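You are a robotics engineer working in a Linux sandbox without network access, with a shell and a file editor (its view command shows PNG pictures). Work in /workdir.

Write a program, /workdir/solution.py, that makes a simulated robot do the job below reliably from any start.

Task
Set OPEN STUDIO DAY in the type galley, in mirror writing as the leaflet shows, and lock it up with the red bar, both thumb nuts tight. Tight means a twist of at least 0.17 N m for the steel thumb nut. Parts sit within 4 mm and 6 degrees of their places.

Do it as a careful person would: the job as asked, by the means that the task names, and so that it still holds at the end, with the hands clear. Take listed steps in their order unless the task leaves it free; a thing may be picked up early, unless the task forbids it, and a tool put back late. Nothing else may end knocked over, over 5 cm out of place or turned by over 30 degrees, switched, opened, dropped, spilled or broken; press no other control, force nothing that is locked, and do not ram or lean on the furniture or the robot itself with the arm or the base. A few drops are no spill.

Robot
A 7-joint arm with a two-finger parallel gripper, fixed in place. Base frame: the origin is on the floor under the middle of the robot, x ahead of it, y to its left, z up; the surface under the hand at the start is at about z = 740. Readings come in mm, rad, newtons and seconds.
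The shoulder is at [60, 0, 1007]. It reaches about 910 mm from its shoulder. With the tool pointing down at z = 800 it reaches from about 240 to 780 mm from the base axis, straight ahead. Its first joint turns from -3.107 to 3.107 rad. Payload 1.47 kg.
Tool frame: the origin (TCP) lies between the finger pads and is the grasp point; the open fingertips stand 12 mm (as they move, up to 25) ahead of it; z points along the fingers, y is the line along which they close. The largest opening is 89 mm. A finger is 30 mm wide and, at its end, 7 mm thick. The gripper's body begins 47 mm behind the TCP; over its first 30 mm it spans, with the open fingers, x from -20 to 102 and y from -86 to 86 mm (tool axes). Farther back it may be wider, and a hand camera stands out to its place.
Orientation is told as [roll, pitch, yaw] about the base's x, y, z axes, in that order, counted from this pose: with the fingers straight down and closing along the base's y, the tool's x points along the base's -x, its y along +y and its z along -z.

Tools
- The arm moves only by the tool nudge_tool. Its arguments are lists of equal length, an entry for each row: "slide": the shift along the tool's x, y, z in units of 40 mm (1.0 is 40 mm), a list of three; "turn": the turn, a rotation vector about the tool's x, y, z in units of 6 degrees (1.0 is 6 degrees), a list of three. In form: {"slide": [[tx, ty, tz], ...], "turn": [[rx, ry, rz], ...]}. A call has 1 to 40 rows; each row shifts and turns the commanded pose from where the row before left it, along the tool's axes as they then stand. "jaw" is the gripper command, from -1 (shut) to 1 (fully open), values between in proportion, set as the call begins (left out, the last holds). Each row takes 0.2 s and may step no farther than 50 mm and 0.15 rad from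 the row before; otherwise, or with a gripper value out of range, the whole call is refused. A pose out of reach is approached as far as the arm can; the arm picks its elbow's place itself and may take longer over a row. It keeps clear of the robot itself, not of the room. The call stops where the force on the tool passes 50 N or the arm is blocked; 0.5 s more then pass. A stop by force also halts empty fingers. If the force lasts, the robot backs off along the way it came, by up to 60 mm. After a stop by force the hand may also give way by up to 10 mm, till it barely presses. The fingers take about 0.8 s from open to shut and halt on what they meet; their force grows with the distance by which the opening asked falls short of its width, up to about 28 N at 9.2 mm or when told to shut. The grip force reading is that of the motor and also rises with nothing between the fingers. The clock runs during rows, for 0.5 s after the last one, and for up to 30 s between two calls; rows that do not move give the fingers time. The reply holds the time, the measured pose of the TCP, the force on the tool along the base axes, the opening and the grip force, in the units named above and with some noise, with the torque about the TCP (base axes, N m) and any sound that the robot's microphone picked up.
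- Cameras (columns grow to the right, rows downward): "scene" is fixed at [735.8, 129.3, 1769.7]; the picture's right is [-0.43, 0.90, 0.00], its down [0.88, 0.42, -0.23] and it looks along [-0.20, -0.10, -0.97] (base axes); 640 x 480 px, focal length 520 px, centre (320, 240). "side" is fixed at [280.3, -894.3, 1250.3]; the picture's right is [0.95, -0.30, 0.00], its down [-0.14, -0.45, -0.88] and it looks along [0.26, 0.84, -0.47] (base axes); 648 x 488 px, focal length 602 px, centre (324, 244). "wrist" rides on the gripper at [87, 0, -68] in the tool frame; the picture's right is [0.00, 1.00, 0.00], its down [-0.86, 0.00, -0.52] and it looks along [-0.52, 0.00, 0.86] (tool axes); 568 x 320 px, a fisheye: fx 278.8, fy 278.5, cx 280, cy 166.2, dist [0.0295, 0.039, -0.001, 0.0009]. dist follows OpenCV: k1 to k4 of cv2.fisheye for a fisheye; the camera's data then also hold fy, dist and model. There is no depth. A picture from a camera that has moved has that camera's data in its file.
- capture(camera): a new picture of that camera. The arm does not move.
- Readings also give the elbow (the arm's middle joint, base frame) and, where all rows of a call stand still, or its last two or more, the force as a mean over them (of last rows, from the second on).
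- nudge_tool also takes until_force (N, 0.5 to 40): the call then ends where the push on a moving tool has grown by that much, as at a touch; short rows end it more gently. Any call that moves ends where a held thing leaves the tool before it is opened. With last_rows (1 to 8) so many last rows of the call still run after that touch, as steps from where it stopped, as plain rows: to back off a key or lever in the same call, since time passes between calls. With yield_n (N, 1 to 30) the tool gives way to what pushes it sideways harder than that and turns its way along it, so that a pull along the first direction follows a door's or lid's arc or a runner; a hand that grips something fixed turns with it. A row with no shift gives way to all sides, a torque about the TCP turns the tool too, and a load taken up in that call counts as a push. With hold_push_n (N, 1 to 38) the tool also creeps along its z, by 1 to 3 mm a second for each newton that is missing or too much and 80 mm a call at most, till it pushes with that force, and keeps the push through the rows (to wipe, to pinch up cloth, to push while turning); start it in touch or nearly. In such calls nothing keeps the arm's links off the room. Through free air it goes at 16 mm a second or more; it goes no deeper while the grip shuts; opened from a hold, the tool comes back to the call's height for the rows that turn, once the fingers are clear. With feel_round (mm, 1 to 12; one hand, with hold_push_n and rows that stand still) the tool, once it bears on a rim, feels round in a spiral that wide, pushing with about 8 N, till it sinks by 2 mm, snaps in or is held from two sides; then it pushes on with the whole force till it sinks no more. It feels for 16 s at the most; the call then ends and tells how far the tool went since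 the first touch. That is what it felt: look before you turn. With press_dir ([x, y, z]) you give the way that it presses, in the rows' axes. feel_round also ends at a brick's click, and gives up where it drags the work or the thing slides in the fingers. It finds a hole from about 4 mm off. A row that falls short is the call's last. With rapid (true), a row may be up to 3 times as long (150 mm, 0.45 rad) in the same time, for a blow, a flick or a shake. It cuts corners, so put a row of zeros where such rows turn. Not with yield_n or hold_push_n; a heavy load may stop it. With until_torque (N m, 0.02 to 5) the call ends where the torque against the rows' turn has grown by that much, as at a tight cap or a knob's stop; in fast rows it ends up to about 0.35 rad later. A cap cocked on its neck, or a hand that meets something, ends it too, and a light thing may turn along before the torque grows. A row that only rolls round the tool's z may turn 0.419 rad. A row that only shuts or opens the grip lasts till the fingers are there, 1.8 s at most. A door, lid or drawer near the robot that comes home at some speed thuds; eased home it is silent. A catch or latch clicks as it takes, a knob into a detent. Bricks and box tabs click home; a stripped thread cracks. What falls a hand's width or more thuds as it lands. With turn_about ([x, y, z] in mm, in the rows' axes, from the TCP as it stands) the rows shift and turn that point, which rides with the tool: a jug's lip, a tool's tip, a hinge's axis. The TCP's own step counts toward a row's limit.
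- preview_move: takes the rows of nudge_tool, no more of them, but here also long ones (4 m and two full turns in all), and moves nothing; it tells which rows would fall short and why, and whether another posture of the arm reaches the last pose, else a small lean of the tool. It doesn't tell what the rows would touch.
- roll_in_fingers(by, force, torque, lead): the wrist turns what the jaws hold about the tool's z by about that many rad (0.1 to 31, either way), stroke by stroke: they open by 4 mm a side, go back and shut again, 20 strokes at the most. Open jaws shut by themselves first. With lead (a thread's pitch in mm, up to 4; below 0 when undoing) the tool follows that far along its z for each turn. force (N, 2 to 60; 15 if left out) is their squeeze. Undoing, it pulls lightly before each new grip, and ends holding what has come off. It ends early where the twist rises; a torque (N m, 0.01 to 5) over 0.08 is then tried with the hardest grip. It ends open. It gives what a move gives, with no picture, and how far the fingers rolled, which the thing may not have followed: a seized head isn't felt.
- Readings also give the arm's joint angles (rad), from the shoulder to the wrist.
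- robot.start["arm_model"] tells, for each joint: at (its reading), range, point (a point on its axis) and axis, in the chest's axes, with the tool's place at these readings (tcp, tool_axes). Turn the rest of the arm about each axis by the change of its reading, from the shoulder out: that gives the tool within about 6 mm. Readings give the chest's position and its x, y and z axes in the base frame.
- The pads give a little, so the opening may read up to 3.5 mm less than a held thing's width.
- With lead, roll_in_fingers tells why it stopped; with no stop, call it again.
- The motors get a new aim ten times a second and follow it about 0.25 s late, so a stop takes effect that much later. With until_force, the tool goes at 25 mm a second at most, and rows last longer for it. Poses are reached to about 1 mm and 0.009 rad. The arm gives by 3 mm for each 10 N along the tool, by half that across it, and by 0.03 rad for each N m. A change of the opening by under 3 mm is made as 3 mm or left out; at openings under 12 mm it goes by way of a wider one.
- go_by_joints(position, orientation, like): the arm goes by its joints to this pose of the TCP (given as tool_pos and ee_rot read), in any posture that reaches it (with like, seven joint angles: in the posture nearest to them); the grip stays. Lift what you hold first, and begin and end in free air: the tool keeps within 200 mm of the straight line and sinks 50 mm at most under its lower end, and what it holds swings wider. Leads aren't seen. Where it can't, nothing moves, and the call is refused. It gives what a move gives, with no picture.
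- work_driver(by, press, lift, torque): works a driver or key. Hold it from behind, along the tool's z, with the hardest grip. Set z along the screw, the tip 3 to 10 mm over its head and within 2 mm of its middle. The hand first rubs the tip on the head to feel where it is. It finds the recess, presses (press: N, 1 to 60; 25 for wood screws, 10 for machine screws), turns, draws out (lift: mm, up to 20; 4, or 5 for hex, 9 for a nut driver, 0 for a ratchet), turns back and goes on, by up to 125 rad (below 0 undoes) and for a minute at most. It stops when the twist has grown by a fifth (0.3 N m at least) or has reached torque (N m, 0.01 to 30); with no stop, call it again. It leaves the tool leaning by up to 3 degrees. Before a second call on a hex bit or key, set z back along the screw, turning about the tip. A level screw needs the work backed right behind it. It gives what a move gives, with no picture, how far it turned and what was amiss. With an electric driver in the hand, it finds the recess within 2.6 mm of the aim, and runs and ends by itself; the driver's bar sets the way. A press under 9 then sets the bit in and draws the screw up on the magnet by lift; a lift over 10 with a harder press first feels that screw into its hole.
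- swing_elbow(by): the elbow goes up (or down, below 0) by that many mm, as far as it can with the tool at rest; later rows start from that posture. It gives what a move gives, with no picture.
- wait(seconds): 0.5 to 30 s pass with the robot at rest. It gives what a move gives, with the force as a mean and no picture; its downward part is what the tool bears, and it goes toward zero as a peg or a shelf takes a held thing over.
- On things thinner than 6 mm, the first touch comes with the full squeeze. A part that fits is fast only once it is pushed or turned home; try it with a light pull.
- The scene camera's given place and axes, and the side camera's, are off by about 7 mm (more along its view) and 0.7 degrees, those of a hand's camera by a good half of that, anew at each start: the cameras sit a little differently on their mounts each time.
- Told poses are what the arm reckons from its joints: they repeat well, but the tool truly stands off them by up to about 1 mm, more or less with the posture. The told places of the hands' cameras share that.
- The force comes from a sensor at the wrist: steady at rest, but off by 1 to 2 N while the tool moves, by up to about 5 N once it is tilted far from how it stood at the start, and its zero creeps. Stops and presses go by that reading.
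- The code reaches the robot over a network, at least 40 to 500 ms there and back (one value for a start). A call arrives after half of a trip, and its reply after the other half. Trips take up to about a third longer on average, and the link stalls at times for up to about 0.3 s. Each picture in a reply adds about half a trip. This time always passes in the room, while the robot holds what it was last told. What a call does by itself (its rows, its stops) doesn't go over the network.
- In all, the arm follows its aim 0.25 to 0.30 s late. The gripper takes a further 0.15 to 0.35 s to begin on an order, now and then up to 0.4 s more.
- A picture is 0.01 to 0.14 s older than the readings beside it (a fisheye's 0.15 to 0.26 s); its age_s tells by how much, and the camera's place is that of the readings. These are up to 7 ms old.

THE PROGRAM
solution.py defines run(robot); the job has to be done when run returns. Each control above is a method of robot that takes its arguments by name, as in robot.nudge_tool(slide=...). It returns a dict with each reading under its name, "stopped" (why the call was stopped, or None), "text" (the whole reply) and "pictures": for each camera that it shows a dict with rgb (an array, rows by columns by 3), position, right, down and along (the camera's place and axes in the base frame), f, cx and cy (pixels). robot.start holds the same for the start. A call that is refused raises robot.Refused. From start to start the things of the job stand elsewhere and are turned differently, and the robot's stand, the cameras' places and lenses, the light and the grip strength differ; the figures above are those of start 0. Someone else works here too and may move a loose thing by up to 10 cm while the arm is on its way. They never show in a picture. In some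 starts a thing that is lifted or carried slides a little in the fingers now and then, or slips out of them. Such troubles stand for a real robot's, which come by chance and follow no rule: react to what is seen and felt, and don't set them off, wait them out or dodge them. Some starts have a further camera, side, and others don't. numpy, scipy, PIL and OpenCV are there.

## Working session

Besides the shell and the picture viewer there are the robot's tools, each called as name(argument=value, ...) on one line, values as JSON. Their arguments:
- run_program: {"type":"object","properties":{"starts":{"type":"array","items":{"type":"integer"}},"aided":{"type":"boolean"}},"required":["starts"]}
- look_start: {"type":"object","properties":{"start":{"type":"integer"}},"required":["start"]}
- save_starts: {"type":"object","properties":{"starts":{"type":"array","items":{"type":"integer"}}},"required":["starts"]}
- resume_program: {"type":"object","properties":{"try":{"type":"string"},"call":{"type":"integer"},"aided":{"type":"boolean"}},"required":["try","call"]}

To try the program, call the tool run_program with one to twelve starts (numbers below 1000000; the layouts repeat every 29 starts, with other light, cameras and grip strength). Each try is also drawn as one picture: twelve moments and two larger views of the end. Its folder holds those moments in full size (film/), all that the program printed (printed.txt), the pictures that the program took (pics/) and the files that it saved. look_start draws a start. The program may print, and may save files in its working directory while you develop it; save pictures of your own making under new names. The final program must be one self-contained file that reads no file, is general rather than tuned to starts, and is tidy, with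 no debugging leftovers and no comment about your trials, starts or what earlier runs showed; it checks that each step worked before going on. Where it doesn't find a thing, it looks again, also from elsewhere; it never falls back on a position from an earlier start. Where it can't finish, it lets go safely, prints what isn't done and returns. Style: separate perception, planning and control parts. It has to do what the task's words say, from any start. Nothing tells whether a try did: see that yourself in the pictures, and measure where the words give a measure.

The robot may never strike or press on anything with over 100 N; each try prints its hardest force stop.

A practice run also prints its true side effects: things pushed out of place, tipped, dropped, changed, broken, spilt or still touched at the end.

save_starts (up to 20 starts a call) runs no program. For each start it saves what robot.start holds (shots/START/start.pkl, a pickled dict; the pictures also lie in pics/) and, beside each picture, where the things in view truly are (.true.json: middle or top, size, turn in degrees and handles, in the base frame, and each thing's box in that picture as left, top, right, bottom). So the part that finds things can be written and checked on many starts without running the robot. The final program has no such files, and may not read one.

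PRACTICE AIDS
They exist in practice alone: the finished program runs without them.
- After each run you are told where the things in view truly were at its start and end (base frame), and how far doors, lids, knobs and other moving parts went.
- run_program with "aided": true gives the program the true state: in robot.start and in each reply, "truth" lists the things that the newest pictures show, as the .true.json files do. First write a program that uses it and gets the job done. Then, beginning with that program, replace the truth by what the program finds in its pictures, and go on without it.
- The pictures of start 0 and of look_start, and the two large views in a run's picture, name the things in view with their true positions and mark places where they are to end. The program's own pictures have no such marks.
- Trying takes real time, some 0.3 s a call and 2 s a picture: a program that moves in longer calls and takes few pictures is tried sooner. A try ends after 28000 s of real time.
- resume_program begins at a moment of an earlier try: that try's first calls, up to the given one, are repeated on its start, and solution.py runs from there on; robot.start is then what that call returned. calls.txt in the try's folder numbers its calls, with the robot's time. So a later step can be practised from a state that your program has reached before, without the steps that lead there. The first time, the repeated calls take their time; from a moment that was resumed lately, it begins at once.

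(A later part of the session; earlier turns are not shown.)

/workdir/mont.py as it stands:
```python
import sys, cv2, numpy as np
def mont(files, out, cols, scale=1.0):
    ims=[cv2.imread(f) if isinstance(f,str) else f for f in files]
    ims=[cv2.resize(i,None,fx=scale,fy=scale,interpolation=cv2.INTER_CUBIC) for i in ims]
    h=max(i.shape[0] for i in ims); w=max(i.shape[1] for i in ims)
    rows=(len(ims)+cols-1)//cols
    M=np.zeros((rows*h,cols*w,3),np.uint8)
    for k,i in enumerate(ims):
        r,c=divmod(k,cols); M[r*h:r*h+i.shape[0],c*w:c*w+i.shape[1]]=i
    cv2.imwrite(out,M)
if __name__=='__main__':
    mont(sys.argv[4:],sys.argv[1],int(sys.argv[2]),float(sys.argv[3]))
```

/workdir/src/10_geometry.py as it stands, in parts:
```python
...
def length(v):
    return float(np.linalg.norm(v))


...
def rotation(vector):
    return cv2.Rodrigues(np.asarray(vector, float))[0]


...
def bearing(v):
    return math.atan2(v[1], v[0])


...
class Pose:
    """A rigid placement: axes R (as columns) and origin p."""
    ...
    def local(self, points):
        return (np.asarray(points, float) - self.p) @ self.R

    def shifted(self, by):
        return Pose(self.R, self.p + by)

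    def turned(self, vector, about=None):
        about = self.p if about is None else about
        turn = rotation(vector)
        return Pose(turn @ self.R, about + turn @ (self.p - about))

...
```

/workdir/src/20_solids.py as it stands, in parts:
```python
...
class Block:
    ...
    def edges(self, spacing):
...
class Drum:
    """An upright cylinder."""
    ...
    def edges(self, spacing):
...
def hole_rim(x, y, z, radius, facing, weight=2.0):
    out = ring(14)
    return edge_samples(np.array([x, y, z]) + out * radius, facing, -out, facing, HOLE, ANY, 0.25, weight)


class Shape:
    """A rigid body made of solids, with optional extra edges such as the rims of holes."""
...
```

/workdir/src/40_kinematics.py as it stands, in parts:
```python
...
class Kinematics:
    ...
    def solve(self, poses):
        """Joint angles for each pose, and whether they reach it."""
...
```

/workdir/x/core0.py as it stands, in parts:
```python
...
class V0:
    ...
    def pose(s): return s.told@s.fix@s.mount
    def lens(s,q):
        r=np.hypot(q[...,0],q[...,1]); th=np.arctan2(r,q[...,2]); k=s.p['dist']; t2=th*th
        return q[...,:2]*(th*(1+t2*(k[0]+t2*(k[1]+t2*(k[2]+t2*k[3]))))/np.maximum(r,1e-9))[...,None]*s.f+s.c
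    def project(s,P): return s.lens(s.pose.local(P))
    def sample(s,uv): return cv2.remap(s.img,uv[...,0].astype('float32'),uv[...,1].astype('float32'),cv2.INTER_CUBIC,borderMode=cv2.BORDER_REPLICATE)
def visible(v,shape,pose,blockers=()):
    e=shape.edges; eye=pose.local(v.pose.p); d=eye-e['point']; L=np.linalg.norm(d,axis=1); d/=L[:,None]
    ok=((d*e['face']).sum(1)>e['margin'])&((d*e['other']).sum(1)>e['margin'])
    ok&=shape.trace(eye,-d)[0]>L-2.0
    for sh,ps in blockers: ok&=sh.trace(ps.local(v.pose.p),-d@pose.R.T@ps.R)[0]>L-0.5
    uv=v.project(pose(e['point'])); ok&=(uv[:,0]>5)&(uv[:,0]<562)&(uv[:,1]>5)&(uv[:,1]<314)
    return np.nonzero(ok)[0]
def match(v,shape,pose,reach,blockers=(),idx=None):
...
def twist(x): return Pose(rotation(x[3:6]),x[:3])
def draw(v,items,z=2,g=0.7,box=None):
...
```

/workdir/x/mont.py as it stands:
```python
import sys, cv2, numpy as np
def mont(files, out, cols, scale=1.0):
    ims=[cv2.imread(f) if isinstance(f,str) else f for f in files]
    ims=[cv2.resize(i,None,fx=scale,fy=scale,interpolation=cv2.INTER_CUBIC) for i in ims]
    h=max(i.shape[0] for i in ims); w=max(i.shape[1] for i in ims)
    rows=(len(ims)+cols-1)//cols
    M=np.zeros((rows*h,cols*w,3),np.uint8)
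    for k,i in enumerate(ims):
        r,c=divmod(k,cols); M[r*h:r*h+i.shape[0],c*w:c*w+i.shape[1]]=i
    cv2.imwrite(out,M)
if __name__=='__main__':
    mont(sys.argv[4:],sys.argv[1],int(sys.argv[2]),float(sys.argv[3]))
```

```bash
cd /workdir && cat src/40_kinematics.py src/50_arm.py x/arm1.py x/cv.py x/core0.py x/m1.py
```

```text
# =============================================================================
# Planning: the arm and the hand
# =============================================================================


class Kinematics:
    """Joint angles for tool poses, with the elbow held at its highest."""

    ELBOW_SWING = 2

    def __init__(self, start):
        model = start["arm_model"]
        chest = Pose(np.array(start["chest axes"]).T, start["chest position"])
        self.rest = np.array(model["at"])
        self.limits = np.array(model["range"])
        self.points = chest(model["point"])
        self.axes = unit(np.array(model["axis"]) @ chest.R.T)
        self.tool = chest @ Pose(np.array(model["tool_axes"]).T, model["tcp"])
        self.shoulder = self.points[0]

    def forward(self, q):
        """Tool axes and places, and the joints' axes and places, for rows of joint angles."""
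        R, p = np.tile(np.eye(3), (len(q), 1, 1)), np.zeros((len(q), 3))
        axes, points = [], []
        for axis, point, angle in zip(self.axes, self.points, (q - self.rest).T):
            axes.append(R @ axis)
            points.append(R @ point + p)
            R = R @ Rotation.from_rotvec(np.outer(angle, axis)).as_matrix()
            p = points[-1] - R @ point
        return R @ self.tool.R, R @ self.tool.p + p, np.stack(axes, 1), np.stack(points, 1)

    def solve(self, poses):
        """Joint angles for each pose, and whether they reach it."""
        goal_R = np.array([pose.R for pose in poses])
        goal_p = np.array([pose.p for pose in poses])
        q = np.tile([0.0, 0.3, 0.0, 1.8, 0.0, 1.0, 0.0], (len(poses), 1))
        q[:, 0] = [bearing(pose.p - 200 * pose.R[:, 2] - self.shoulder) for pose in poses]
        q[:, 6] = [wrap(base + math.pi - yaw_and_lean(R)[0]) for base, R in zip(q[:, 0], goal_R)]
        for _ in range(25):
            R, p, axes, points = self.forward(q)
            turn = Rotation.from_matrix(goal_R @ R.transpose(0, 2, 1)).as_rotvec()
            error = np.hstack([(goal_p - p) / 300, turn])
            if np.abs(error).max() < 1e-3:
                break
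            J = np.concatenate([np.cross(axes, p[:, None] - points) / 300, axes], 2)
            J[:, self.ELBOW_SWING] = 0
            gain = np.linalg.solve(J.transpose(0, 2, 1) @ J + 1e-4 * np.eye(6), error[..., None])
            step = (J @ gain)[..., 0]
            q += step / np.maximum(1, np.abs(step).max(1, keepdims=True) / 0.4)
        q[:, 6] = wrap(q[:, 6])
        return q, np.abs(error).max(1) < 3e-3

    def strain(self, poses):
        """How awkward each pose is for the arm: 0 is easy, infinite is out of the question."""
        q, reached = self.solve(poses)
        elbow, forearm, wrist, roll = q[:, 3], np.abs(q[:, 4]), q[:, 5], np.abs(q[:, 6])
        possible = (reached & (elbow > 0.62) & (elbow < 3.0) & (forearm < 2.2) & (wrist < 2.8)
                    & (wrist > 0.1 + 0.2 * np.minimum(forearm, 1.0)) & (np.abs(q[:, 1]) < 1.7))
        cost = (2.0 * np.maximum(0, 1.0 - elbow) + 3.0 * np.maximum(0, 0.5 - wrist)
                + 2.5 * np.maximum(0, roll - 2.6) + 0.5 * np.maximum(0, forearm - 1.0))
        return np.where(possible, cost, np.inf)


# =============================================================================
# Control: the arm
# =============================================================================


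class Setback(Exception):
    """A step did not go as meant; the caller looks again and may retry."""


class Arm:
    """Moves the tool to poses in the base frame and keeps track of the commanded pose."""

    ROW_SHIFT, ROW_TURN, MAX_ROWS = 40.0, math.radians(6), 40
    FELL_SHORT = "out of reach, approached as far as the arm can"

    def __init__(self, robot):
        self.robot = robot
        self.kinematics = Kinematics(robot.start)
        self.reply = robot.start
        self.aim = self.pose

    @property
    def pose(self):
        turn = Rotation.from_euler("xyz", self.reply["ee_rot"]).as_matrix()
        return Pose(turn @ POINTING_DOWN, self.reply["tool_pos"])

    @property
    def joints(self):
        return np.array(self.reply["joint angles"])

    @property
    def opening(self):
        return self.reply["gripper_width"]

    @property
    def force(self):
        return np.array(self.reply.get("mean force", self.reply["force"]))

    def follow(self, poses, **options):
        """Runs through the poses, a row each. True if they all ran without a stop."""
        for first in range(0, len(poses), self.MAX_ROWS):
            chain = [self.aim] + poses[first:first + self.MAX_ROWS]
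            steps = [a.inverse() @ b for a, b in itertools.pairwise(chain)]
            self.reply = self.robot.nudge_tool(
                slide=[(step.p / self.ROW_SHIFT).tolist() for step in steps],
                turn=[(rotation_vector(step.R) / self.ROW_TURN).tolist() for step in steps],
                **options)
            off, turned = self.pose.distance(chain[-1])
            if self.reply["stopped"] or self.FELL_SHORT in self.reply or off > 8 or turned > 0.08:
                self.aim = self._aim_after_stop(chain)
                return False
            self.aim = chain[-1]
        return True

    def _aim_after_stop(self, chain):
        pose, first, last = self.pose, chain[0], chain[-1]
        if first.distance(last)[1] > 1e-6 or pose.distance(last)[1] > 0.05:
            return pose
        way = unit(last.p - first.p)
        on_line = first.p + way * np.dot(pose.p - first.p, way)
        return Pose(last.R, on_line if length(on_line - pose.p) < 2.5 else pose.p)

    def path(self, goal, step, turn_step=0.14):
        """Poses along the straight way to the goal, turning the way the last joint allows."""
        start = self.aim
        (yaw, lean), (goal_yaw, goal_lean) = yaw_and_lean(start.R), yaw_and_lean(goal.R)
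        turn = wrap(goal_yaw - yaw)
        swing = wrap(bearing(goal.p - self.kinematics.shoulder)
                     - bearing(start.p - self.kinematics.shoulder))
        if abs(turn - swing) > 0.05:
            rolls = self.kinematics.solve([start, goal])[0][:, 6]
            roll = self.joints[6] + wrap(rolls[0] - self.joints[6])
            if abs(roll + wrap(rolls[1] - roll)) > math.pi + 0.25:
                turn += math.tau * round((roll - rolls[1] + swing - turn) / math.tau)
        count = math.ceil(max(length(goal.p - start.p) / step,
                              (abs(turn) + length(goal_lean - lean)) / turn_step, 1))
        return [Pose(tool_axes(yaw + turn * t, lean + (goal_lean - lean) * t),
                     start.p + (goal.p - start.p) * t) for t in np.arange(1, count + 1) / count]

    def move(self, goal, step=40.0, rest=0):
        """A straight move through free air; rest adds rows for the arm to come to a stand."""
        for _ in range(3):
            if self.follow(self.path(goal, step) + [goal] * rest):
                return
            if self.reply["stopped"]:
                break
            self.raise_elbow()
        raise Setback(f"the arm stopped short: {self.reply['stopped'] or 'out of reach'}")

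    def raise_elbow(self):
        try:
            self.reply = self.robot.swing_elbow(by=150)
        except self.robot.Refused:
            return
        if self.pose.distance(self.aim)[0] > 2:
            self.aim = self.pose

    def tidy_posture(self):
        if abs(self.joints[Kinematics.ELBOW_SWING]) > 0.6 and abs(self.joints[6]) < 2.4:
            self.raise_elbow()

    def go_by_joints(self, goal):
        """Goes to the goal in the plain elbow-up posture."""
        angles = Rotation.from_matrix(goal.R @ POINTING_DOWN).as_euler("xyz")
        self.reply = self.robot.go_by_joints(
            position=goal.p.tolist(), orientation=angles.tolist(),
            like=self.kinematics.solve([goal])[0][0].tolist())
        off, turned = self.pose.distance(goal)
        self.aim = goal if off < 3 and turned < 0.03 else self.pose

    def set_opening(self, width, rows=1):
        self.follow([self.aim] * rows, jaw=float(np.clip(2 * width / FULL_OPENING - 1, -1, 1)))


import pickle, time
np.set_printoptions(precision=2,suppress=True,linewidth=200)
FULL_OPENING=89.
CAM=Pose(np.array([[0,1,0],[-0.8562,0,-0.5168],[-0.5168,0,0.8562]]).T,[87,0,-68])
class Arm1(Arm):
    shots=[]
    def show(s,tag=''):
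        o=s.reply; print(tag,o['clock'],o['tool_pos'],o['ee_rot'],'F',s.force,'T',o['wrist_torque'],'w',o['gripper_width'],o['grip_force'],(o['stopped'] or '')[:50])
    def cap(s,tag='',c='wrist'):
        o=s.robot.capture(camera=c); pic=o['pictures'][c]
        s.shots.append(dict(pic=pic,tag=tag,cam=c,truth=o.get('truth'),o={k:v for k,v in s.reply.items() if k not in('pictures','truth')})); return o
    def save(s,f): pickle.dump(s.shots,open(f,'wb'))
    def view(s,target,dist,yaw,tilt,off=0.0):
        R=tool_axes(yaw); R=R@rotation(Y*tilt)
        ray=R@CAM.R@np.array([0,-math.sin(off),math.cos(off)])
        return Pose(R,np.array(target)-ray*dist-R@CAM.p)
    def look(s,tag,target,dist,yaw,tilt,off):
        c=[];cost=[]
        for dy in (0,.2,-.2,.4,-.4,.7,-.7):
            for dt in (0,-.15,.15,-.3,.3,.45):
                c.append(s.view(target,dist,yaw+dy,tilt+dt,float(np.clip(off-dt,-0.05,0.35)))); cost.append(abs(dy)+1.5*abs(dt))
        k=s.kinematics.strain(c)+cost
        if not np.isfinite(k.min()): print('no view',tag); return
        g=c[np.argmin(k)]
        if g.p[2]<815: g=g.shifted(Z*(815-g.p[2]))
        s.move(g,rest=1); s.cap(tag); s.tidy_posture()
def green_frame(pic):
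    rgb=cv2.GaussianBlur(pic['rgb'],(0,0),1.5).astype(float)+5
    m=((np.log(rgb[...,1]/rgb[...,0])>0.13)&(np.log(rgb[...,1]/rgb[...,2])>0.0)).astype('uint8')
    m=cv2.morphologyEx(m,cv2.MORPH_OPEN,np.ones((7,7),'uint8'))
    n,lab,st,_=cv2.connectedComponentsWithStats(m); out=[]
    for k in np.argsort(-st[1:,4])[:2]+1:
        v,u=np.nonzero(lab==k)
        d=np.outer((u-pic['cx'])/pic['f'],pic['right'])+np.outer((v-pic['cy'])/pic['f'],pic['down'])+pic['along']
        P=pic['position']+d*((749-pic['position'][2])/d[:,2])[:,None]
        out.append(np.array(cv2.minAreaRect(P[:,:2].astype('float32'))[0]))
    c=np.r_[(out[0]+out[1])/2,740]; v=unit(np.r_[out[0]-out[1],0]); u=np.cross(v,Z)
    if u@c<0:u=-u
    return Pose(rotation(Z*bearing(u)),c)
def survey(a,robot,B):
    az=bearing(B.R[:,0]); print('bench',B.p,az)
    top=a.view(B([0,0,0]),480,az+math.pi,0.45)
    a.move(a.aim.shifted(Z*max(0,1060-a.aim.p[2])))
    a.go_by_joints(top); a.follow([a.aim]); a.cap('top89'); a.set_opening(0); a.cap('top'); a.cap('scene','scene')
    for u,vs,tilt,off in((-90,(-400,-200,0,200,400),0.2,0.2),(110,(400,200,0,-200,-400),0.35,0.15)):
        for v in vs:
            a.look('survey',B([u,v,0]),255,az+math.pi+v/1000*0.8,tilt,off)
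def truth_frame(T):
    g=[t for t in T if 'galley' in t['name']][0]; a=bearing(g['centre']); a=math.pi/4 if a>0.35 else 0
    return Pose(rotation(Z*a),g['centre'][:2]+[740])
import pickle,numpy as np,cv2
from mont import mont
def proj(c,P):
    R=np.array([c['right'],c['down'],c['along']]); q=(np.array(P,float)-c['position'])@R.T
    r=np.hypot(q[...,0],q[...,1]); th=np.arctan2(r,q[...,2]); k=c['dist']; t2=th*th
    d=th*(1+t2*(k[0]+t2*(k[1]+t2*(k[2]+t2*k[3]))))/np.maximum(r,1e-9)
    return np.stack([c['f']*q[...,0]*d+c['cx'],c['fy']*q[...,1]*d+c['cy']],-1)
def crop(s,P,h=50,z=4,g=0.75):
    u,v=proj(s['pic'],P); im=cv2.getRectSubPix(s['pic']['rgb'][:,:,::-1].copy(),(2*h,2*h),(float(round(u))-.5,float(round(v))-.5))
    return cv2.resize((255*(im/255.)**g).astype('uint8'),None,fx=z,fy=z,interpolation=cv2.INTER_CUBIC)
# bootstrap camera + edge matcher (gradient only) for measuring the parts
import sys,pickle,time
for f in ('00_head','10_geometry','20_solids'): exec(open(f'/workdir/src/{f}.py').read())
from mont import mont
np.set_printoptions(precision=2,suppress=True,linewidth=200)
class V0:
    def __init__(s,shot):
        p=shot['pic']; s.p=p; s.tag=shot['tag']; s.o=shot['o']
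        s.told=Pose(Rotation.from_matrix(np.array([p['right'],p['down'],p['along']]).T).as_matrix(),p['position']); s.fix=Pose(); s.mount=Pose()
        s.img=p['rgb'].astype('float32'); s.f=np.array([p['f'],p['fy']]); s.c=np.array([p['cx'],p['cy']])
    @property
    def pose(s): return s.told@s.fix@s.mount
    def lens(s,q):
        r=np.hypot(q[...,0],q[...,1]); th=np.arctan2(r,q[...,2]); k=s.p['dist']; t2=th*th
        return q[...,:2]*(th*(1+t2*(k[0]+t2*(k[1]+t2*(k[2]+t2*k[3]))))/np.maximum(r,1e-9))[...,None]*s.f+s.c
    def project(s,P): return s.lens(s.pose.local(P))
    def sample(s,uv): return cv2.remap(s.img,uv[...,0].astype('float32'),uv[...,1].astype('float32'),cv2.INTER_CUBIC,borderMode=cv2.BORDER_REPLICATE)
def visible(v,shape,pose,blockers=()):
    e=shape.edges; eye=pose.local(v.pose.p); d=eye-e['point']; L=np.linalg.norm(d,axis=1); d/=L[:,None]
    ok=((d*e['face']).sum(1)>e['margin'])&((d*e['other']).sum(1)>e['margin'])
    ok&=shape.trace(eye,-d)[0]>L-2.0
    for sh,ps in blockers: ok&=sh.trace(ps.local(v.pose.p),-d@pose.R.T@ps.R)[0]>L-0.5
    uv=v.project(pose(e['point'])); ok&=(uv[:,0]>5)&(uv[:,0]<562)&(uv[:,1]>5)&(uv[:,1]<314)
    return np.nonzero(ok)[0]
def match(v,shape,pose,reach,blockers=(),idx=None):
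    idx=visible(v,shape,pose,blockers) if idx is None else idx; e=shape.edges[idx]
    if len(idx)==0: return idx,np.zeros((0,2)),np.zeros((0,2)),np.zeros(0)
    uv=v.project(pose(e['point'])); t=unit(v.project(pose(e['point']+e['along']*0.1))-uv); n=np.c_[t[:,1],-t[:,0]]
    o=np.arange(-reach-1,reach+1.01,0.25)
    pr=sum(v.sample(uv[:,None]+o[:,None]*n[:,None]+k*t[:,None]) for k in(-1,0,1))/3
    g=np.linalg.norm(pr[:,8:]-pr[:,:-8],axis=2); oo=o[4:-4]
    k=np.argmax(g*np.exp(-0.5*(oo/reach)**2),1); r=np.arange(len(k))
    for _ in range(3):
        k=np.clip(k,1,len(oo)-2); k=k+np.argmax(np.c_[g[r,k-1],g[r,k],g[r,k+1]],1)-1
    ok=(k>0)&(k<len(oo)-1); k=np.clip(k,1,len(oo)-2)
    a,b,c=g[r,k-1],g[r,k],g[r,k+1]; d=oo[k]+0.125*(a-c)/np.minimum(a-2*b+c,-1e-6)*ok
    return idx,n,uv+n*d[:,None],ok*np.clip((b-6)/30,0,1)*e['weight']
def twist(x): return Pose(rotation(x[3:6]),x[:3])
def draw(v,items,z=2,g=0.7,box=None):
    im=cv2.resize((255*(v.p['rgb'][:,:,::-1]/255.)**g).astype('uint8'),None,fx=z,fy=z,interpolation=cv2.INTER_CUBIC)
    for sh,ps in items:
        for u in v.project(ps(sh.edges['point'][visible(v,sh,ps)])): cv2.circle(im,tuple(np.int32((u+.5)*z*8-4)),6,(255,0,255),-1,cv2.LINE_AA,3)
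    if box is not None:
        u=np.int32(v.project(np.array(box[0],float))*z); h=box[1]*z
        im=cv2.getRectSubPix(im,(2*h,2*h),(float(u[0]),float(u[1])))
    return im
from core0 import *
S=pickle.load(open('../data/d0.pkl','rb')); T=S[0]['truth']
V=[V0(s) for s in S if s['cam']=='wrist']
# first: boxes with known truth -> mount
def box(n,s,cut=0): s=np.array(s); return Shape(n,[Block(-s/2,s/2-[0,0,cut])])
items=[]
for t in T:
    if 'galley' in t['name'] or t['tilt'] or ' n sort' in t['name']: continue
    items.append([t['name'],box(t['name'],t['size'],3 if 'letter' in t['name'] else 0),Pose(rotation(Z*math.radians(t['yaw'])),t['centre'][:2]+[sum(t['foot_top_z'])/2])])
from scipy.optimize import least_squares
use=[v for v in V if v.tag=='survey' or 'reglet' in v.tag or 'quad' in v.tag or 'letter' in v.tag]
x=np.zeros(6)
for reach in (9,7,5,3,2):
    M=[]
    for v in use:
        v.mount=twist(x)
        for n,sh,ps in items:
            if length(ps.p-v.pose.p)<330:
                idx=visible(v,sh,ps); idx=idx[sh.edges['margin'][idx]==0]
                i,nn,uv,w=match(v,sh,ps,reach,idx=idx)
                if len(i): M.append((v,v.told.local(ps(sh.edges['point'][i])),nn,uv,w))
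    Q=np.vstack([m[1] for m in M]);N=np.vstack([m[2] for m in M]);U=np.vstack([m[3] for m in M]);W=np.hstack([m[4] for m in M])
    f=lambda x:((V[0].lens(twist(x).local(Q))-U)*N).sum(1)*W
    x=least_squares(f,x,loss='cauchy',f_scale=reach/4,x_scale=[1,1,1,.005,.005,.005]).x; print(x[:3],np.degrees(x[3:]),np.median(abs(f(x))[W>.8]))
for v in V: v.mount=twist(x)
pickle.dump(x,open('m0.pkl','wb'))
def ortho(v,pose,w,h,res):
    X_,Y_=np.meshgrid(np.arange(-w,w,res),np.arange(h,-h,-res)); return v.sample(v.project(pose(np.stack([X_,Y_,0*X_],-1)))).clip(0,255).astype('uint8')[:,:,::-1]
G=[v for v in V if v.tag=='galley']
ims=[]
for v,z in ((G[5],742),(G[5],755)):
    im=ortho(v,Pose(rotation(Z*math.radians(-87)),[624,-93,z]),120,105,0.3).copy()
    for k in range(-120,120,10):
        cv2.line(im,(int((k+120)/.3),0),(int((k+120)/.3),700),(255,0,0) if k%50 else (0,0,255),1); cv2.line(im,(0,int((105-k)/.3)),(800,int((105-k)/.3)),(255,0,0) if k%50 else (0,0,255),1)
    ims.append(im)
mont(ims,'../v/a.png',2,1)
```

View /workdir/start0/pics/000_scene.png

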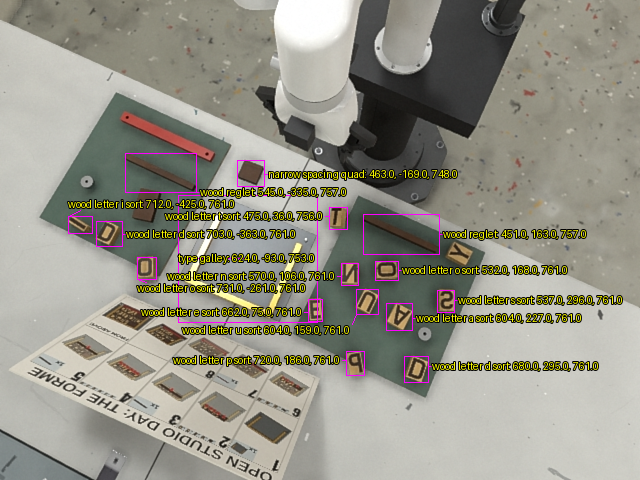

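```bash
cd /workdir/x && cat > q.py <<'E'
from core0 import *
S=pickle.load(open('../data/d0.pkl','rb'))
print([(i,s['tag']) for i,s in enumerate(S)])
for t in S[0]['truth']: print(t)
ims=[s['pic']['rgb'][:,:,::-1] for s in S if s['tag'] in('top','survey','top89')]
mont(ims,'../v/a.png',3,1)
E
python q.py
```

```text
[(0, 'top89'), (1, 'top'), (2, 'scene'), (3, 'survey'), (4, 'survey'), (5, 'survey'), (6, 'survey'), (7, 'survey'), (8, 'survey'), (9, 'survey'), (10, 'survey'), (11, 'survey'), (12, 'survey'), (13, 'wood letter s sort'), (14, 'wood letter s sort'), (15, 'wood letter s sort'), (16, 'wood letter d sort'), (17, 'wood letter d sort'), (18, 'wood letter d sort'), (19, 'nutL'), (20, 'nutL'), (21, 'nutL'), (22, 'y'), (23, 'y'), (24, 'y'), (25, 'wood letter a sort'), (26, 'wood letter a sort'), (27, 'wood letter a sort'), (28, 'wood letter p sort'), (29, 'wood letter p sort'), (30, 'wood letter p sort'), (31, 'wood letter o sort'), (32, 'wood letter o sort'), (33, 'wood letter o sort'), (34, 'wood reglet'), (35, 'wood reglet'), (36, 'wood reglet'), (37, 'wood letter u sort'), (38, 'wood letter u sort'), (39, 'wood letter u sort'), (40, 'wood letter n sort'), (41, 'wood letter n sort'), (42, 'wood letter n sort'), (43, 'wood letter e sort'), (44, 'wood letter e sort'), (45, 'wood letter e sort'), (46, 'wood letter t sort'), (47, 'wood letter t sort'), (48, 'wood letter t sort'), (49, 'narrow spacing quad'), (50, 'narrow spacing quad'), (51, 'narrow spacing quad'), (52, 'bar1'), (53, 'bar1'), (54, 'bar1'), (55, 'wood letter o sort'), (56, 'wood letter o sort'), (57, 'wood letter o sort'), (58, 'wide'), (59, 'wide'), (60, 'wide'), (61, 'wood reglet'), (62, 'wood reglet'), (63, 'wood reglet'), (64, 'wood letter d sort'), (65, 'wood letter d sort'), (66, 'wood letter d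 sort'), (67, 'wood letter i sort'), (68, 'wood letter i sort'), (69, 'wood letter i sort'), (70, 'bar2'), (71, 'bar2'), (72, 'bar2'), (73, 'nutR'), (74, 'nutR'), (75, 'nutR'), (76, 'galley'), (77, 'galley'), (78, 'galley'), (79, 'galley'), (80, 'galley'), (81, 'galley'), (82, 'galley'), (83, 'galley'), (84, 'galley'), (85, 'galley'), (86, 'galley'), (87, 'galley'), (88, 'galley'), (89, 'galley'), (90, 'galley'), (91, 'jaw'), (92, 'jaw'), (93, 'jaw'), (94, 'jaw')]
{'name': 'type galley', 'centre': [624.0, -93.0, 753.0], 'size': [220.0, 189.0, 26.0], 'yaw': -87.0, 'tilt': 0, 'foot_top_z': [740.0, 766.0]}
{'name': 'wood letter o sort', 'centre': [532.0, 168.0, 761.0], 'size': [32.0, 40.0, 23.0], 'yaw': -152.0, 'tilt': 0, 'foot_top_z': [749.0, 772.0]}
{'name': 'wood letter p sort', 'centre': [720.0, 186.0, 761.0], 'size': [27.0, 40.0, 23.0], 'yaw': 125.0, 'tilt': 0, 'foot_top_z': [749.0, 772.0]}
{'name': 'wood letter e sort', 'centre': [662.0, 75.0, 761.0], 'size': [24.0, 40.0, 23.0], 'yaw': -60.0, 'tilt': 0, 'foot_top_z': [749.0, 772.0]}
{'name': 'wood letter n sort', 'centre': [570.0, 106.0, 761.0], 'size': [33.0, 40.0, 23.0], 'yaw': -66.0, 'tilt': 0, 'foot_top_z': [749.0, 772.0]}
{'name': 'narrow spacing quad', 'centre': [463.0, -169.0, 748.0], 'size': [42.0, 40.0, 16.0], 'yaw': -86.0, 'tilt': 0, 'foot_top_z': [740.0, 756.0]}
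{'name': 'wood reglet', 'centre': [451.0, 163.0, 757.0], 'size': [158.0, 13.0, 16.0], 'yaw': -90.0, 'tilt': 0, 'foot_top_z': [749.0, 765.0]}
{'name': 'wood letter s sort', 'centre': [537.0, 296.0, 761.0], 'size': [28.0, 40.0, 23.0], 'yaw': 113.0, 'tilt': 0, 'foot_top_z': [749.0, 772.0]}
{'name': 'wood letter t sort', 'centre': [475.0, 36.0, 756.0], 'size': [26.0, 40.0, 23.0], 'yaw': 108.0, 'tilt': 27, 'foot_top_z': [740.0, 772.0]}
{'name': 'wood letter u sort', 'centre': [604.0, 159.0, 761.0], 'size': [29.0, 40.0, 23.0], 'yaw': -92.0, 'tilt': 0, 'foot_top_z': [749.0, 772.0]}
{'name': 'wood letter d sort', 'centre': [680.0, 295.0, 761.0], 'size': [30.0, 40.0, 23.0], 'yaw': -86.0, 'tilt': 0, 'foot_top_z': [749.0, 772.0]}
{'name': 'wood letter i sort', 'centre': [712.0, -425.0, 761.0], 'size': [14.0, 40.0, 23.0], 'yaw': -6.0, 'tilt': 0, 'foot_top_z': [749.0, 772.0]}
{'name': 'wood letter o sort', 'centre': [731.0, -261.0, 761.0], 'size': [32.0, 40.0, 23.0], 'yaw': -61.0, 'tilt': 0, 'foot_top_z': [749.0, 772.0]}
{'name': 'wood reglet', 'centre': [545.0, -335.0, 757.0], 'size': [158.0, 13.0, 16.0], 'yaw': -90.0, 'tilt': 0, 'foot_top_z': [749.0, 765.0]}
{'name': 'wood letter d sort', 'centre': [703.0, -363.0, 761.0], 'size': [30.0, 40.0, 23.0], 'yaw': -88.0, 'tilt': 0, 'foot_top_z': [749.0, 772.0]}
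{'name': 'wood letter a sort', 'centre': [604.0, 227.0, 761.0], 'size': [34.0, 40.0, 23.0], 'yaw': -93.0, 'tilt': 0, 'foot_top_z': [749.0, 772.0]}
```

View /workdir/v/a.png

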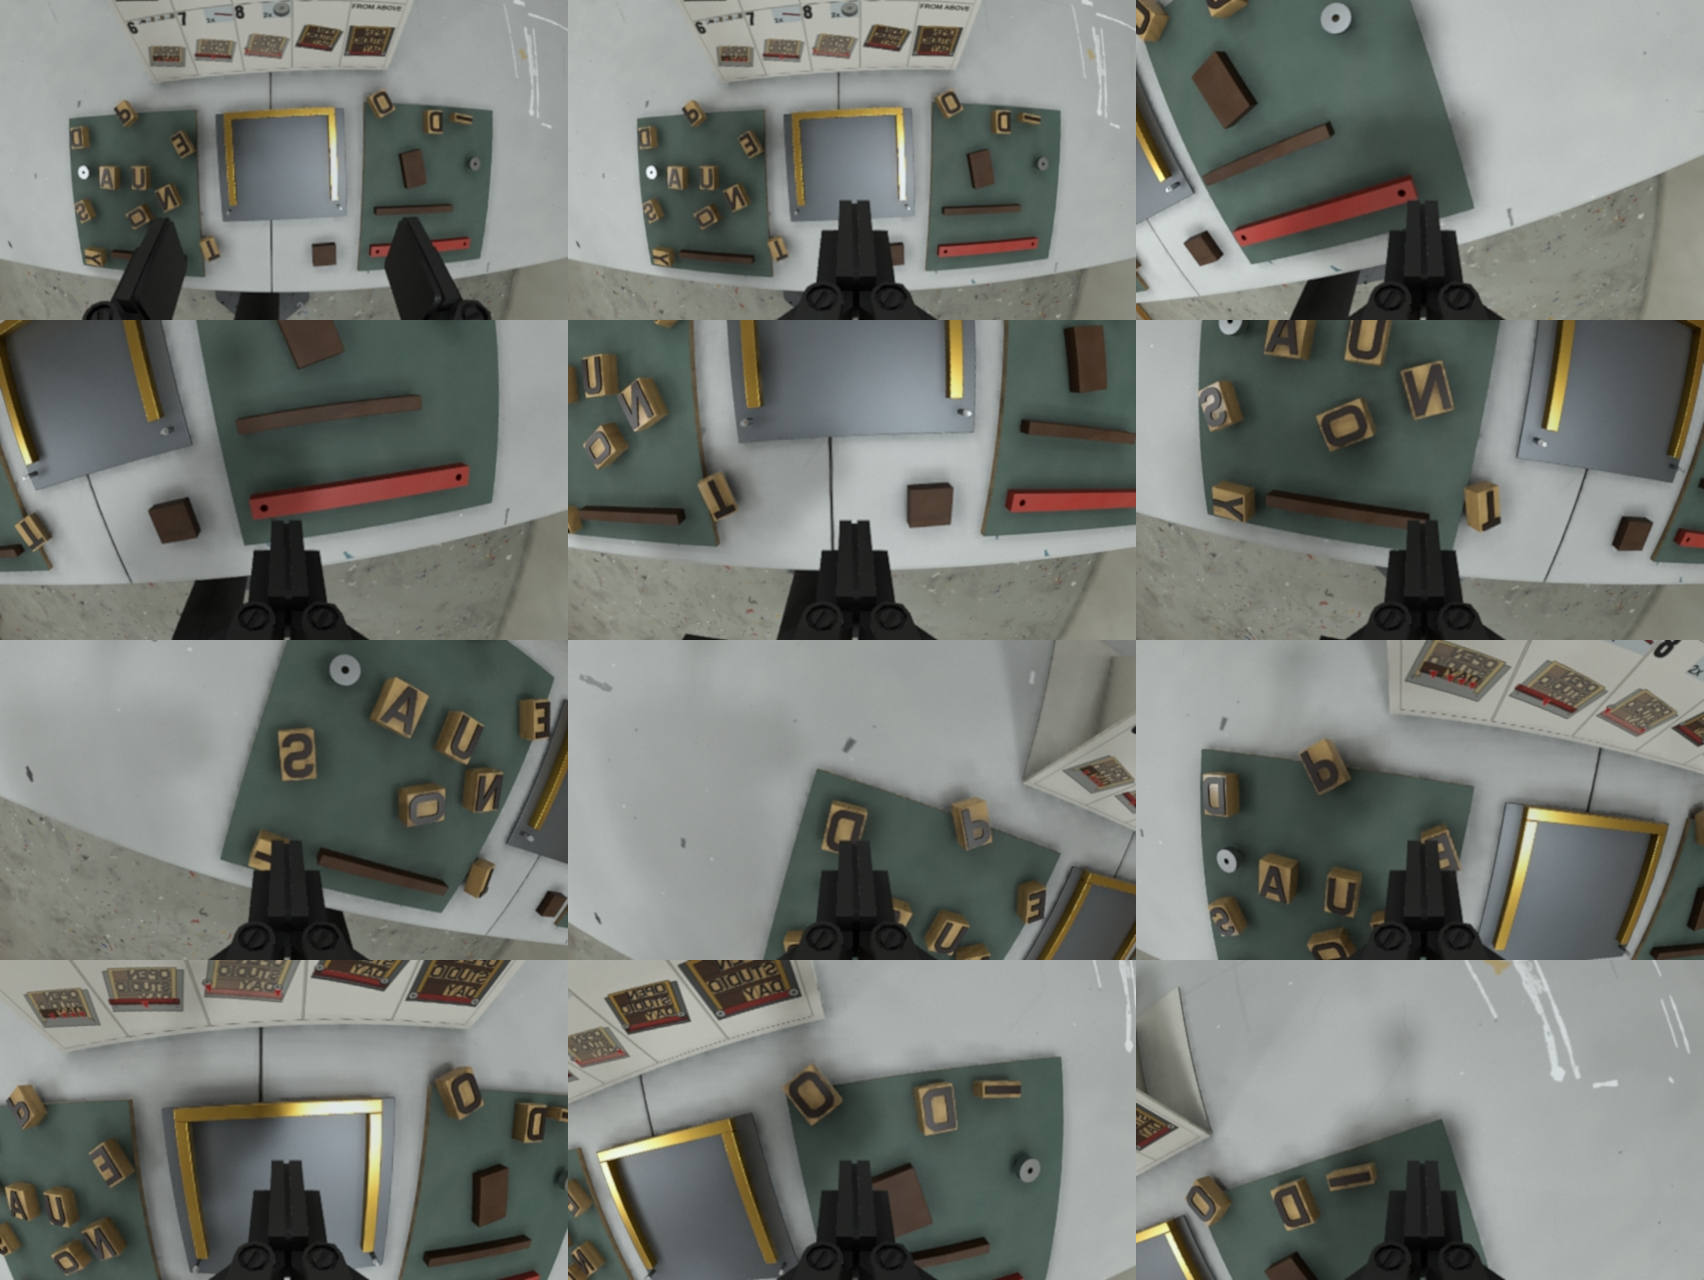

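```bash
cd /workdir/x && cat > m2.py <<'E'
from core0 import *
from scipy.optimize import least_squares
from scipy.sparse import lil_matrix
S=pickle.load(open('../data/d0.pkl','rb')); T=S[0]['truth']
V=[V0(s) for s in S if s['cam']=='wrist']
def box(n,s,cut=0): s=np.array(s,float); return Shape(n,[Block(-s/2,s/2-[0,0,cut])],spacing=4)
P=dict(px=110,py0=-94.5,py1=94.5,pz=2,wi=81,wo=93,wz=15,hy=82.5,hy1=94.5,ey=-64,sx=91.5,sy=-75,sr=3,sz=25,cut=3,
       bl=105,bw=10,bh=12,bx=91.5,by=0,br=3.5,wide=61,yw=33,nr=13,nh=12,nb=7,nz=22,nhole=3.1,qh=16,rw=13,rl=158,qw=42,l=40,mat=9)
N0={}
def fixed_counts(f):
    return f
import core0
def build(P):
    o={}
    o['galley']=Shape('galley',[Block([-P['px'],P['py0'],0],[P['px'],P['py1'],P['pz']]),Block([P['wi'],P['ey'],P['pz']],[P['wo'],P['hy'],P['wz']]),Block([-P['wo'],P['ey'],P['pz']],[-P['wi'],P['hy'],P['wz']]),
        Block([-P['wo'],P['hy'],P['pz']],[P['wo'],P['hy1'],P['wz']]),Drum(P['sx'],P['sy'],P['sr'],P['pz'],P['sz']),Drum(-P['sx'],P['sy'],P['sr'],P['pz'],P['sz'])],spacing=5)
    o['bar']=Shape('bar',[Block([-P['bl'],-P['bw'],0],[P['bl'],P['bw'],P['bh']])],[hole_rim(s*P['bx'],P['by'],P['bh'],P['br'],Z) for s in(1,-1)],spacing=5)
    def blk(w,l,h): return Shape('b',[Block([-w/2,-l/2,0],[w/2,l/2,h])],spacing=4)
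    o['wide']=blk(P['wide'],P['l'],P['qh']); o['narrow']=blk(P['qw'],P['l'],P['qh']); o['reglet']=blk(P['rl'],P['rw'],P['qh'])
    for k,w in dict(O=32,P=27,E=24,N=33,S=28,T=26,U=29,D=30,I=14,A=34,Y=P['yw']).items(): o[k]=blk(P.get('w'+k,w),P['l'],23-P['cut'])
    o['nut']=Shape('nut',[Drum(0,0,P['nr'],P['nz']-P['nh'],P['nz']),Drum(0,0,P['nb'],0,P['nz']-P['nh'])],[hole_rim(0,0,P['nz'],P['nhole'],Z)])
    return o
for k,w in dict(O=32,P=27,E=24,N=33,S=28,U=29,D=30,I=14,A=34).items(): P['w'+k]=w
def pz(x,y,z,yaw): return Pose(rotation(Z*math.radians(yaw)),[x,y,z])
items=[['galley',pz(624,-93,740,-87),'galley']]
for t in T[1:]:
    if t['tilt'] or ' n sort' in t['name']: continue
    n=t['name'].split()[2].upper() if 'letter' in t['name'] else 'reglet' if 'reglet' in t['name'] else 'narrow'
    items.append([n,pz(*t['centre'][:2],t['foot_top_z'][0],t['yaw']),t['name']])
x=pickle.load(open('m0.pkl','rb'))
for v in V: v.mount=twist(x)
def ortho(v,pose,w,h,res):
    X_,Y_=np.meshgrid(np.arange(-w,w,res),np.arange(h,-h,-res)); return v.sample(v.project(pose(np.stack([X_,Y_,0*X_],-1)))).clip(0,255).astype('uint8')[:,:,::-1].copy()
def grid(im,w,h,res,st=10):
    for k in range(-int(w//st)*st,int(w)+1,st): cv2.line(im,(int((k+w)/res),0),(int((k+w)/res),9999),(255,0,0) if k else (0,0,255),1)
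    for k in range(-int(h//st)*st,int(h)+1,st): cv2.line(im,(0,int((h-k)/res)),(9999,int((h-k)/res)),(255,0,0) if k else (0,0,255),1)
    return im
if __name__=='__main__':
    ims=[]
    for tag,p in (('y',pz(445,272,769,-90)),('wide',pz(623,-330,765,-90)),('nutR',pz(640,-455,771,-90)),('nutL',pz(612,288,771,-90)),('bar1',pz(478,-260,761,-90)),('bar2',pz(478,-445,761,-90))):
        v=[v for v in V if v.tag==tag][0]; ims.append(grid(ortho(v,p,50,50,.3),50,50,.3))
    mont(ims,'../v/a.png',3,1)
E
python m2.py
```

```text
(no output)
```

View /workdir/v/a.png

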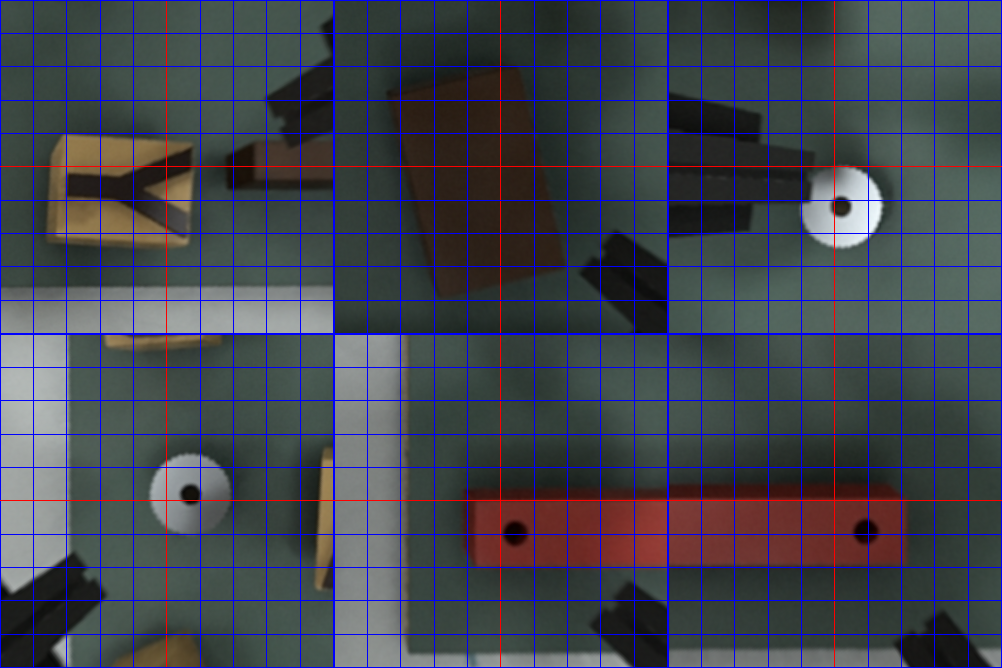

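```bash
cd /workdir/x && cat > m3.py <<'E'
from m2 import *
items+= [['Y',pz(438,283,749,176),'y'],['wide',pz(618,-323,749,14),'wide'],['nut',pz(628,-457,749,0),'nutR'],['nut',pz(613.5,281,749,0),'nutL'],['bar',pz(468.4,-359.4,749,-90),'bar']]
P['bl']=106;P['bx']=94
# keep sample counts fixed while parameters change
_sp=spaced; CNT=[];mode=['rec',0]
import core0
def spaced2(low,high,spacing):
    if mode[0]=='rec': CNT.append(max(2,round((high-low)/spacing))); c=CNT[-1]
    else: c=CNT[mode[1]]; mode[1]+=1
    return low+(high-low)*(np.arange(c)+1)/(c+1)
core0.spaced=spaced2
_ring=core0.ring
core0.ring=lambda n:_ring(n if n in(40,14) else 20)
build(P); mode[0]='play'
def B(P): mode[1]=0; return build(P)
keys=[k for k in P if k!='mat']
use=[v for v in V if v.tag not in('top','top89','jaw')]
def handmask(v,uv): return ~((abs(uv[:,0]-281)<62)&(uv[:,1]>192))&~((abs(uv[:,0]-281)<110)&(uv[:,1]>262))
for v in use: v.dx=np.zeros(6)
K=len(keys);NI=len(items)
for it,reach in enumerate((7,6,5,4,3,3,2,2,2,1.5,1.5,1.5)):
    sh=B(P); D={}
    for k in keys:
        Q=dict(P);Q[k]+=0.1; s2=B(Q); D[k]={n:(s2[n].edges['point']-sh[n].edges['point'])/0.1 for n in sh}
    n=K+6+6*NI+6*len(use)+4; H=np.zeros((n,n)); g=np.zeros(n); allr=[]
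    for vi,v in enumerate(use):
        v.mount=twist(x); v.fix=twist(v.dx)
        for ii,(nm,ps,tag) in enumerate(items):
            if length(ps.p-v.pose.p)>300: continue
            idx=visible(v,sh[nm],ps,[(sh[a],b) for a,b,_ in items if b is not ps and length(b.p-ps.p)<130])
            if len(nm)==1: idx=idx[(sh[nm].edges['margin'][idx]==0)]
            idx=idx[handmask(v,v.project(ps(sh[nm].edges['point'][idx])))]
            if len(idx)<4: continue
            i,nn,uv,w=match(v,sh[nm],ps,reach,idx=idx)
            W=ps(sh[nm].edges['point'][i]); q=v.pose.local(W); u0=v.lens(q)
            r=((u0-uv)*nn).sum(1); Jq=np.stack([((v.lens(q+e*.01)-u0)*nn).sum(1)/.01 for e in np.eye(3)],1)
            Jw=Jq@v.pose.R.T; J=np.zeros((len(i),n))
            for ki,k in enumerate(keys): J[:,ki]=((D[k][nm][i]@ps.R.T)*Jw).sum(1)
            Jc=np.c_[-Jq,np.cross(Jq,q)]; J[:,K:K+6]=Jc; o=K+6+6*NI+6*vi; J[:,o:o+6]=Jc
            o=K+6+6*ii; J[:,o:o+6]=np.c_[Jw,np.cross(W-ps.p,Jw)]
            J[:,-4]=((u0-v.c)*nn).sum(1)
            w=w/(1+(r/(reach/4))**2)/0.4**2/4
            H+=J.T@(J*w[:,None]); g+=J.T@(w*r); allr+=list(r[w>0.3])
    def prior(i,val,s): H[i,i]+=1/s**2; g[i]+=val/s**2
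    for ki in range(K): prior(ki,0,3)
    for ii,(nm,ps,tag) in enumerate(items):
        o=K+6+6*ii; prior(o+3,0,1e-5);prior(o+4,0,1e-5);prior(o+5,0,.1); prior(o,0,5);prior(o+1,0,5); prior(o+2,ps.p[2]-(740 if ps.p[2]<745 else 749),0.3)
    for vi,v in enumerate(use):
        o=K+6+6*NI+6*vi
        for j in range(6): prior(o+j,v.dx[j],0.4 if j<3 else 0.001)
    for j in range(4): prior(n-1-j,0,1e-6)
    d=-np.linalg.solve(H,g)
    for ki,k in enumerate(keys): P[k]+=d[ki]
    x=x+d[K:K+6]
    for ii,itm in enumerate(items): o=K+6+6*ii; itm[1]=itm[1].turned(d[o+3:o+6]).shifted(d[o:o+3])
    for vi,v in enumerate(use): o=K+6+6*NI+6*vi; v.dx+=d[o:o+6]
    print(it,x[:3],np.degrees(x[3:]),np.median(np.abs(allr)),len(allr))
sd=np.sqrt(np.diag(np.linalg.inv(H)))
print({k:(round(P[k],2),round(sd[i],2)) for i,k in enumerate(keys)}.__repr__().replace('np.float64',''))
for nm,ps,tag in items: print(nm,ps.p,round(math.degrees(bearing(ps.R[:,0])),2))
dx=np.array([v.dx for v in use]); print(dx[:,:3].std(0),np.degrees(dx[:,3:].std(0)))
pickle.dump((P,[(a,b.R,b.p,c) for a,b,c in items],x,[getattr(v,'dx',np.zeros(6)) for v in V]),open('m3.pkl','wb'))
sh=B(P)
G=[v for v in V if v.tag=='galley']
mont([draw(v,[(sh[a],b) for a,b,_ in items if length(b.p-v.pose.p)<400],z=2) for v in (G[1],G[8])],'../v/a.png',1,1)
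E
time python m3.py
```

```text
0 [-2.04  0.73  1.79] [ 0.07 -0.2  -0.06] 1.1495479866862317 19673
1 [-1.92  0.76  1.99] [ 0.01 -0.21 -0.06] 0.4337636902928381 22222
2 [-1.88  0.78  2.08] [ 0.01 -0.2  -0.05] 0.29170632734895807 22634
3 [-1.89  0.76  2.13] [-0.   -0.19 -0.04] 0.23666991759090794 22873
4 [-1.9   0.73  2.16] [-0.01 -0.19 -0.04] 0.20499501377344548 22592
5 [-1.91  0.72  2.16] [-0.01 -0.18 -0.04] 0.19428935274483877 22685
6 [-1.93  0.7   2.17] [-0.02 -0.18 -0.03] 0.17833000421523149 21738
7 [-1.94  0.69  2.18] [-0.02 -0.18 -0.03] 0.17157790809870088 21857
8 [-1.95  0.69  2.18] [-0.02 -0.17 -0.04] 0.17068449407815295 21969
9 [-1.95  0.67  2.19] [-0.02 -0.17 -0.04] 0.15881425142285915 21055
10 [-1.96  0.67  2.19] [-0.02 -0.17 -0.04] 0.15642979741095667 21069
11 [-1.96  0.67  2.19] [-0.02 -0.17 -0.04] 0.15506520867346704 21064
{'px': ((109.81), (0.05)), 'py0': ((-94.75), (1.19)), 'py1': ((93.34), (1.19)), 'pz': ((4.15), (0.12)), 'wi': ((80.57), (0.04)), 'wo': ((92.05), (0.04)), 'wz': ((16.66), (0.12)), 'hy': ((82.42), (1.19)), 'hy1': ((93.67), (1.19)), 'ey': ((-62.58), (1.19)), 'sx': ((94.86), (0.05)), 'sy': ((-74.67), (1.19)), 'sr': ((2.22), (0.03)), 'sz': ((24.9), (0.13)), 'cut': ((2.91), (0.05)), 'bl': ((106.85), (0.08)), 'bw': ((9.97), (0.02)), 'bh': ((13.37), (0.07)), 'bx': ((95.0), (0.06)), 'by': ((-0.01), (0.05)), 'br': ((3.42), (0.03)), 'wide': ((63.03), (0.09)), 'yw': ((30.5), (0.1)), 'nr': ((12.35), (0.03)), 'nh': ((10.94), (0.13)), 'nb': ((1.2), (0.35)), 'nz': ((19.3), (0.22)), 'nhole': ((2.96), (0.02)), 'qh': ((14.87), (0.04)), 'rw': ((12.32), (0.04)), 'rl': ((157.78), (0.1)), 'qw': ((41.88), (0.08)), 'l': ((39.71), (0.03)), 'wO': ((31.79), (0.06)), 'wP': ((26.43), (0.1)), 'wE': ((23.96), (0.09)), 'wN': ((33.0), (3.0)), 'wS': ((27.84), (0.07)), 'wU':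 ((28.89), (0.07)), 'wD': ((29.93), (0.07)), 'wI': ((14.05), (0.07)), 'wA': ((33.77), (0.06))}
galley [622.42 -93.33 741.01] -87.19
O [530.7  167.22 749.03] -151.97
P [718.44 185.99 748.67] 124.83
E [660.12  74.81 748.97] -59.89
narrow [ 461.48 -169.44  740.04] -86.12
reglet [449.71 162.84 749.11] -89.81
S [535.19 295.21 749.01] 113.31
U [602.72 158.56 748.98] -91.9
D [678.13 294.83 749.02] -85.43
I [ 710.61 -425.02  748.9 ] -6.31
O [ 729.44 -261.06  748.77] -60.9
reglet [ 543.5  -335.08  749.02] -89.99
D [ 701.64 -363.08  748.85] -88.23
A [602.44 226.47 748.8 ] -93.21
Y [439.34 283.79 748.97] 176.53
wide [ 617.51 -325.01  748.93] 13.38
nut [ 627.55 -455.04  748.97] 3.09
nut [612.2  282.46 749.08] 3.39
bar [ 468.5  -360.04  748.93] -89.98
[0.16 0.2  0.18] [0.01 0.02 0.02]
real	0m29.165s
user	0m44.845s
sys	0m0.459s
```

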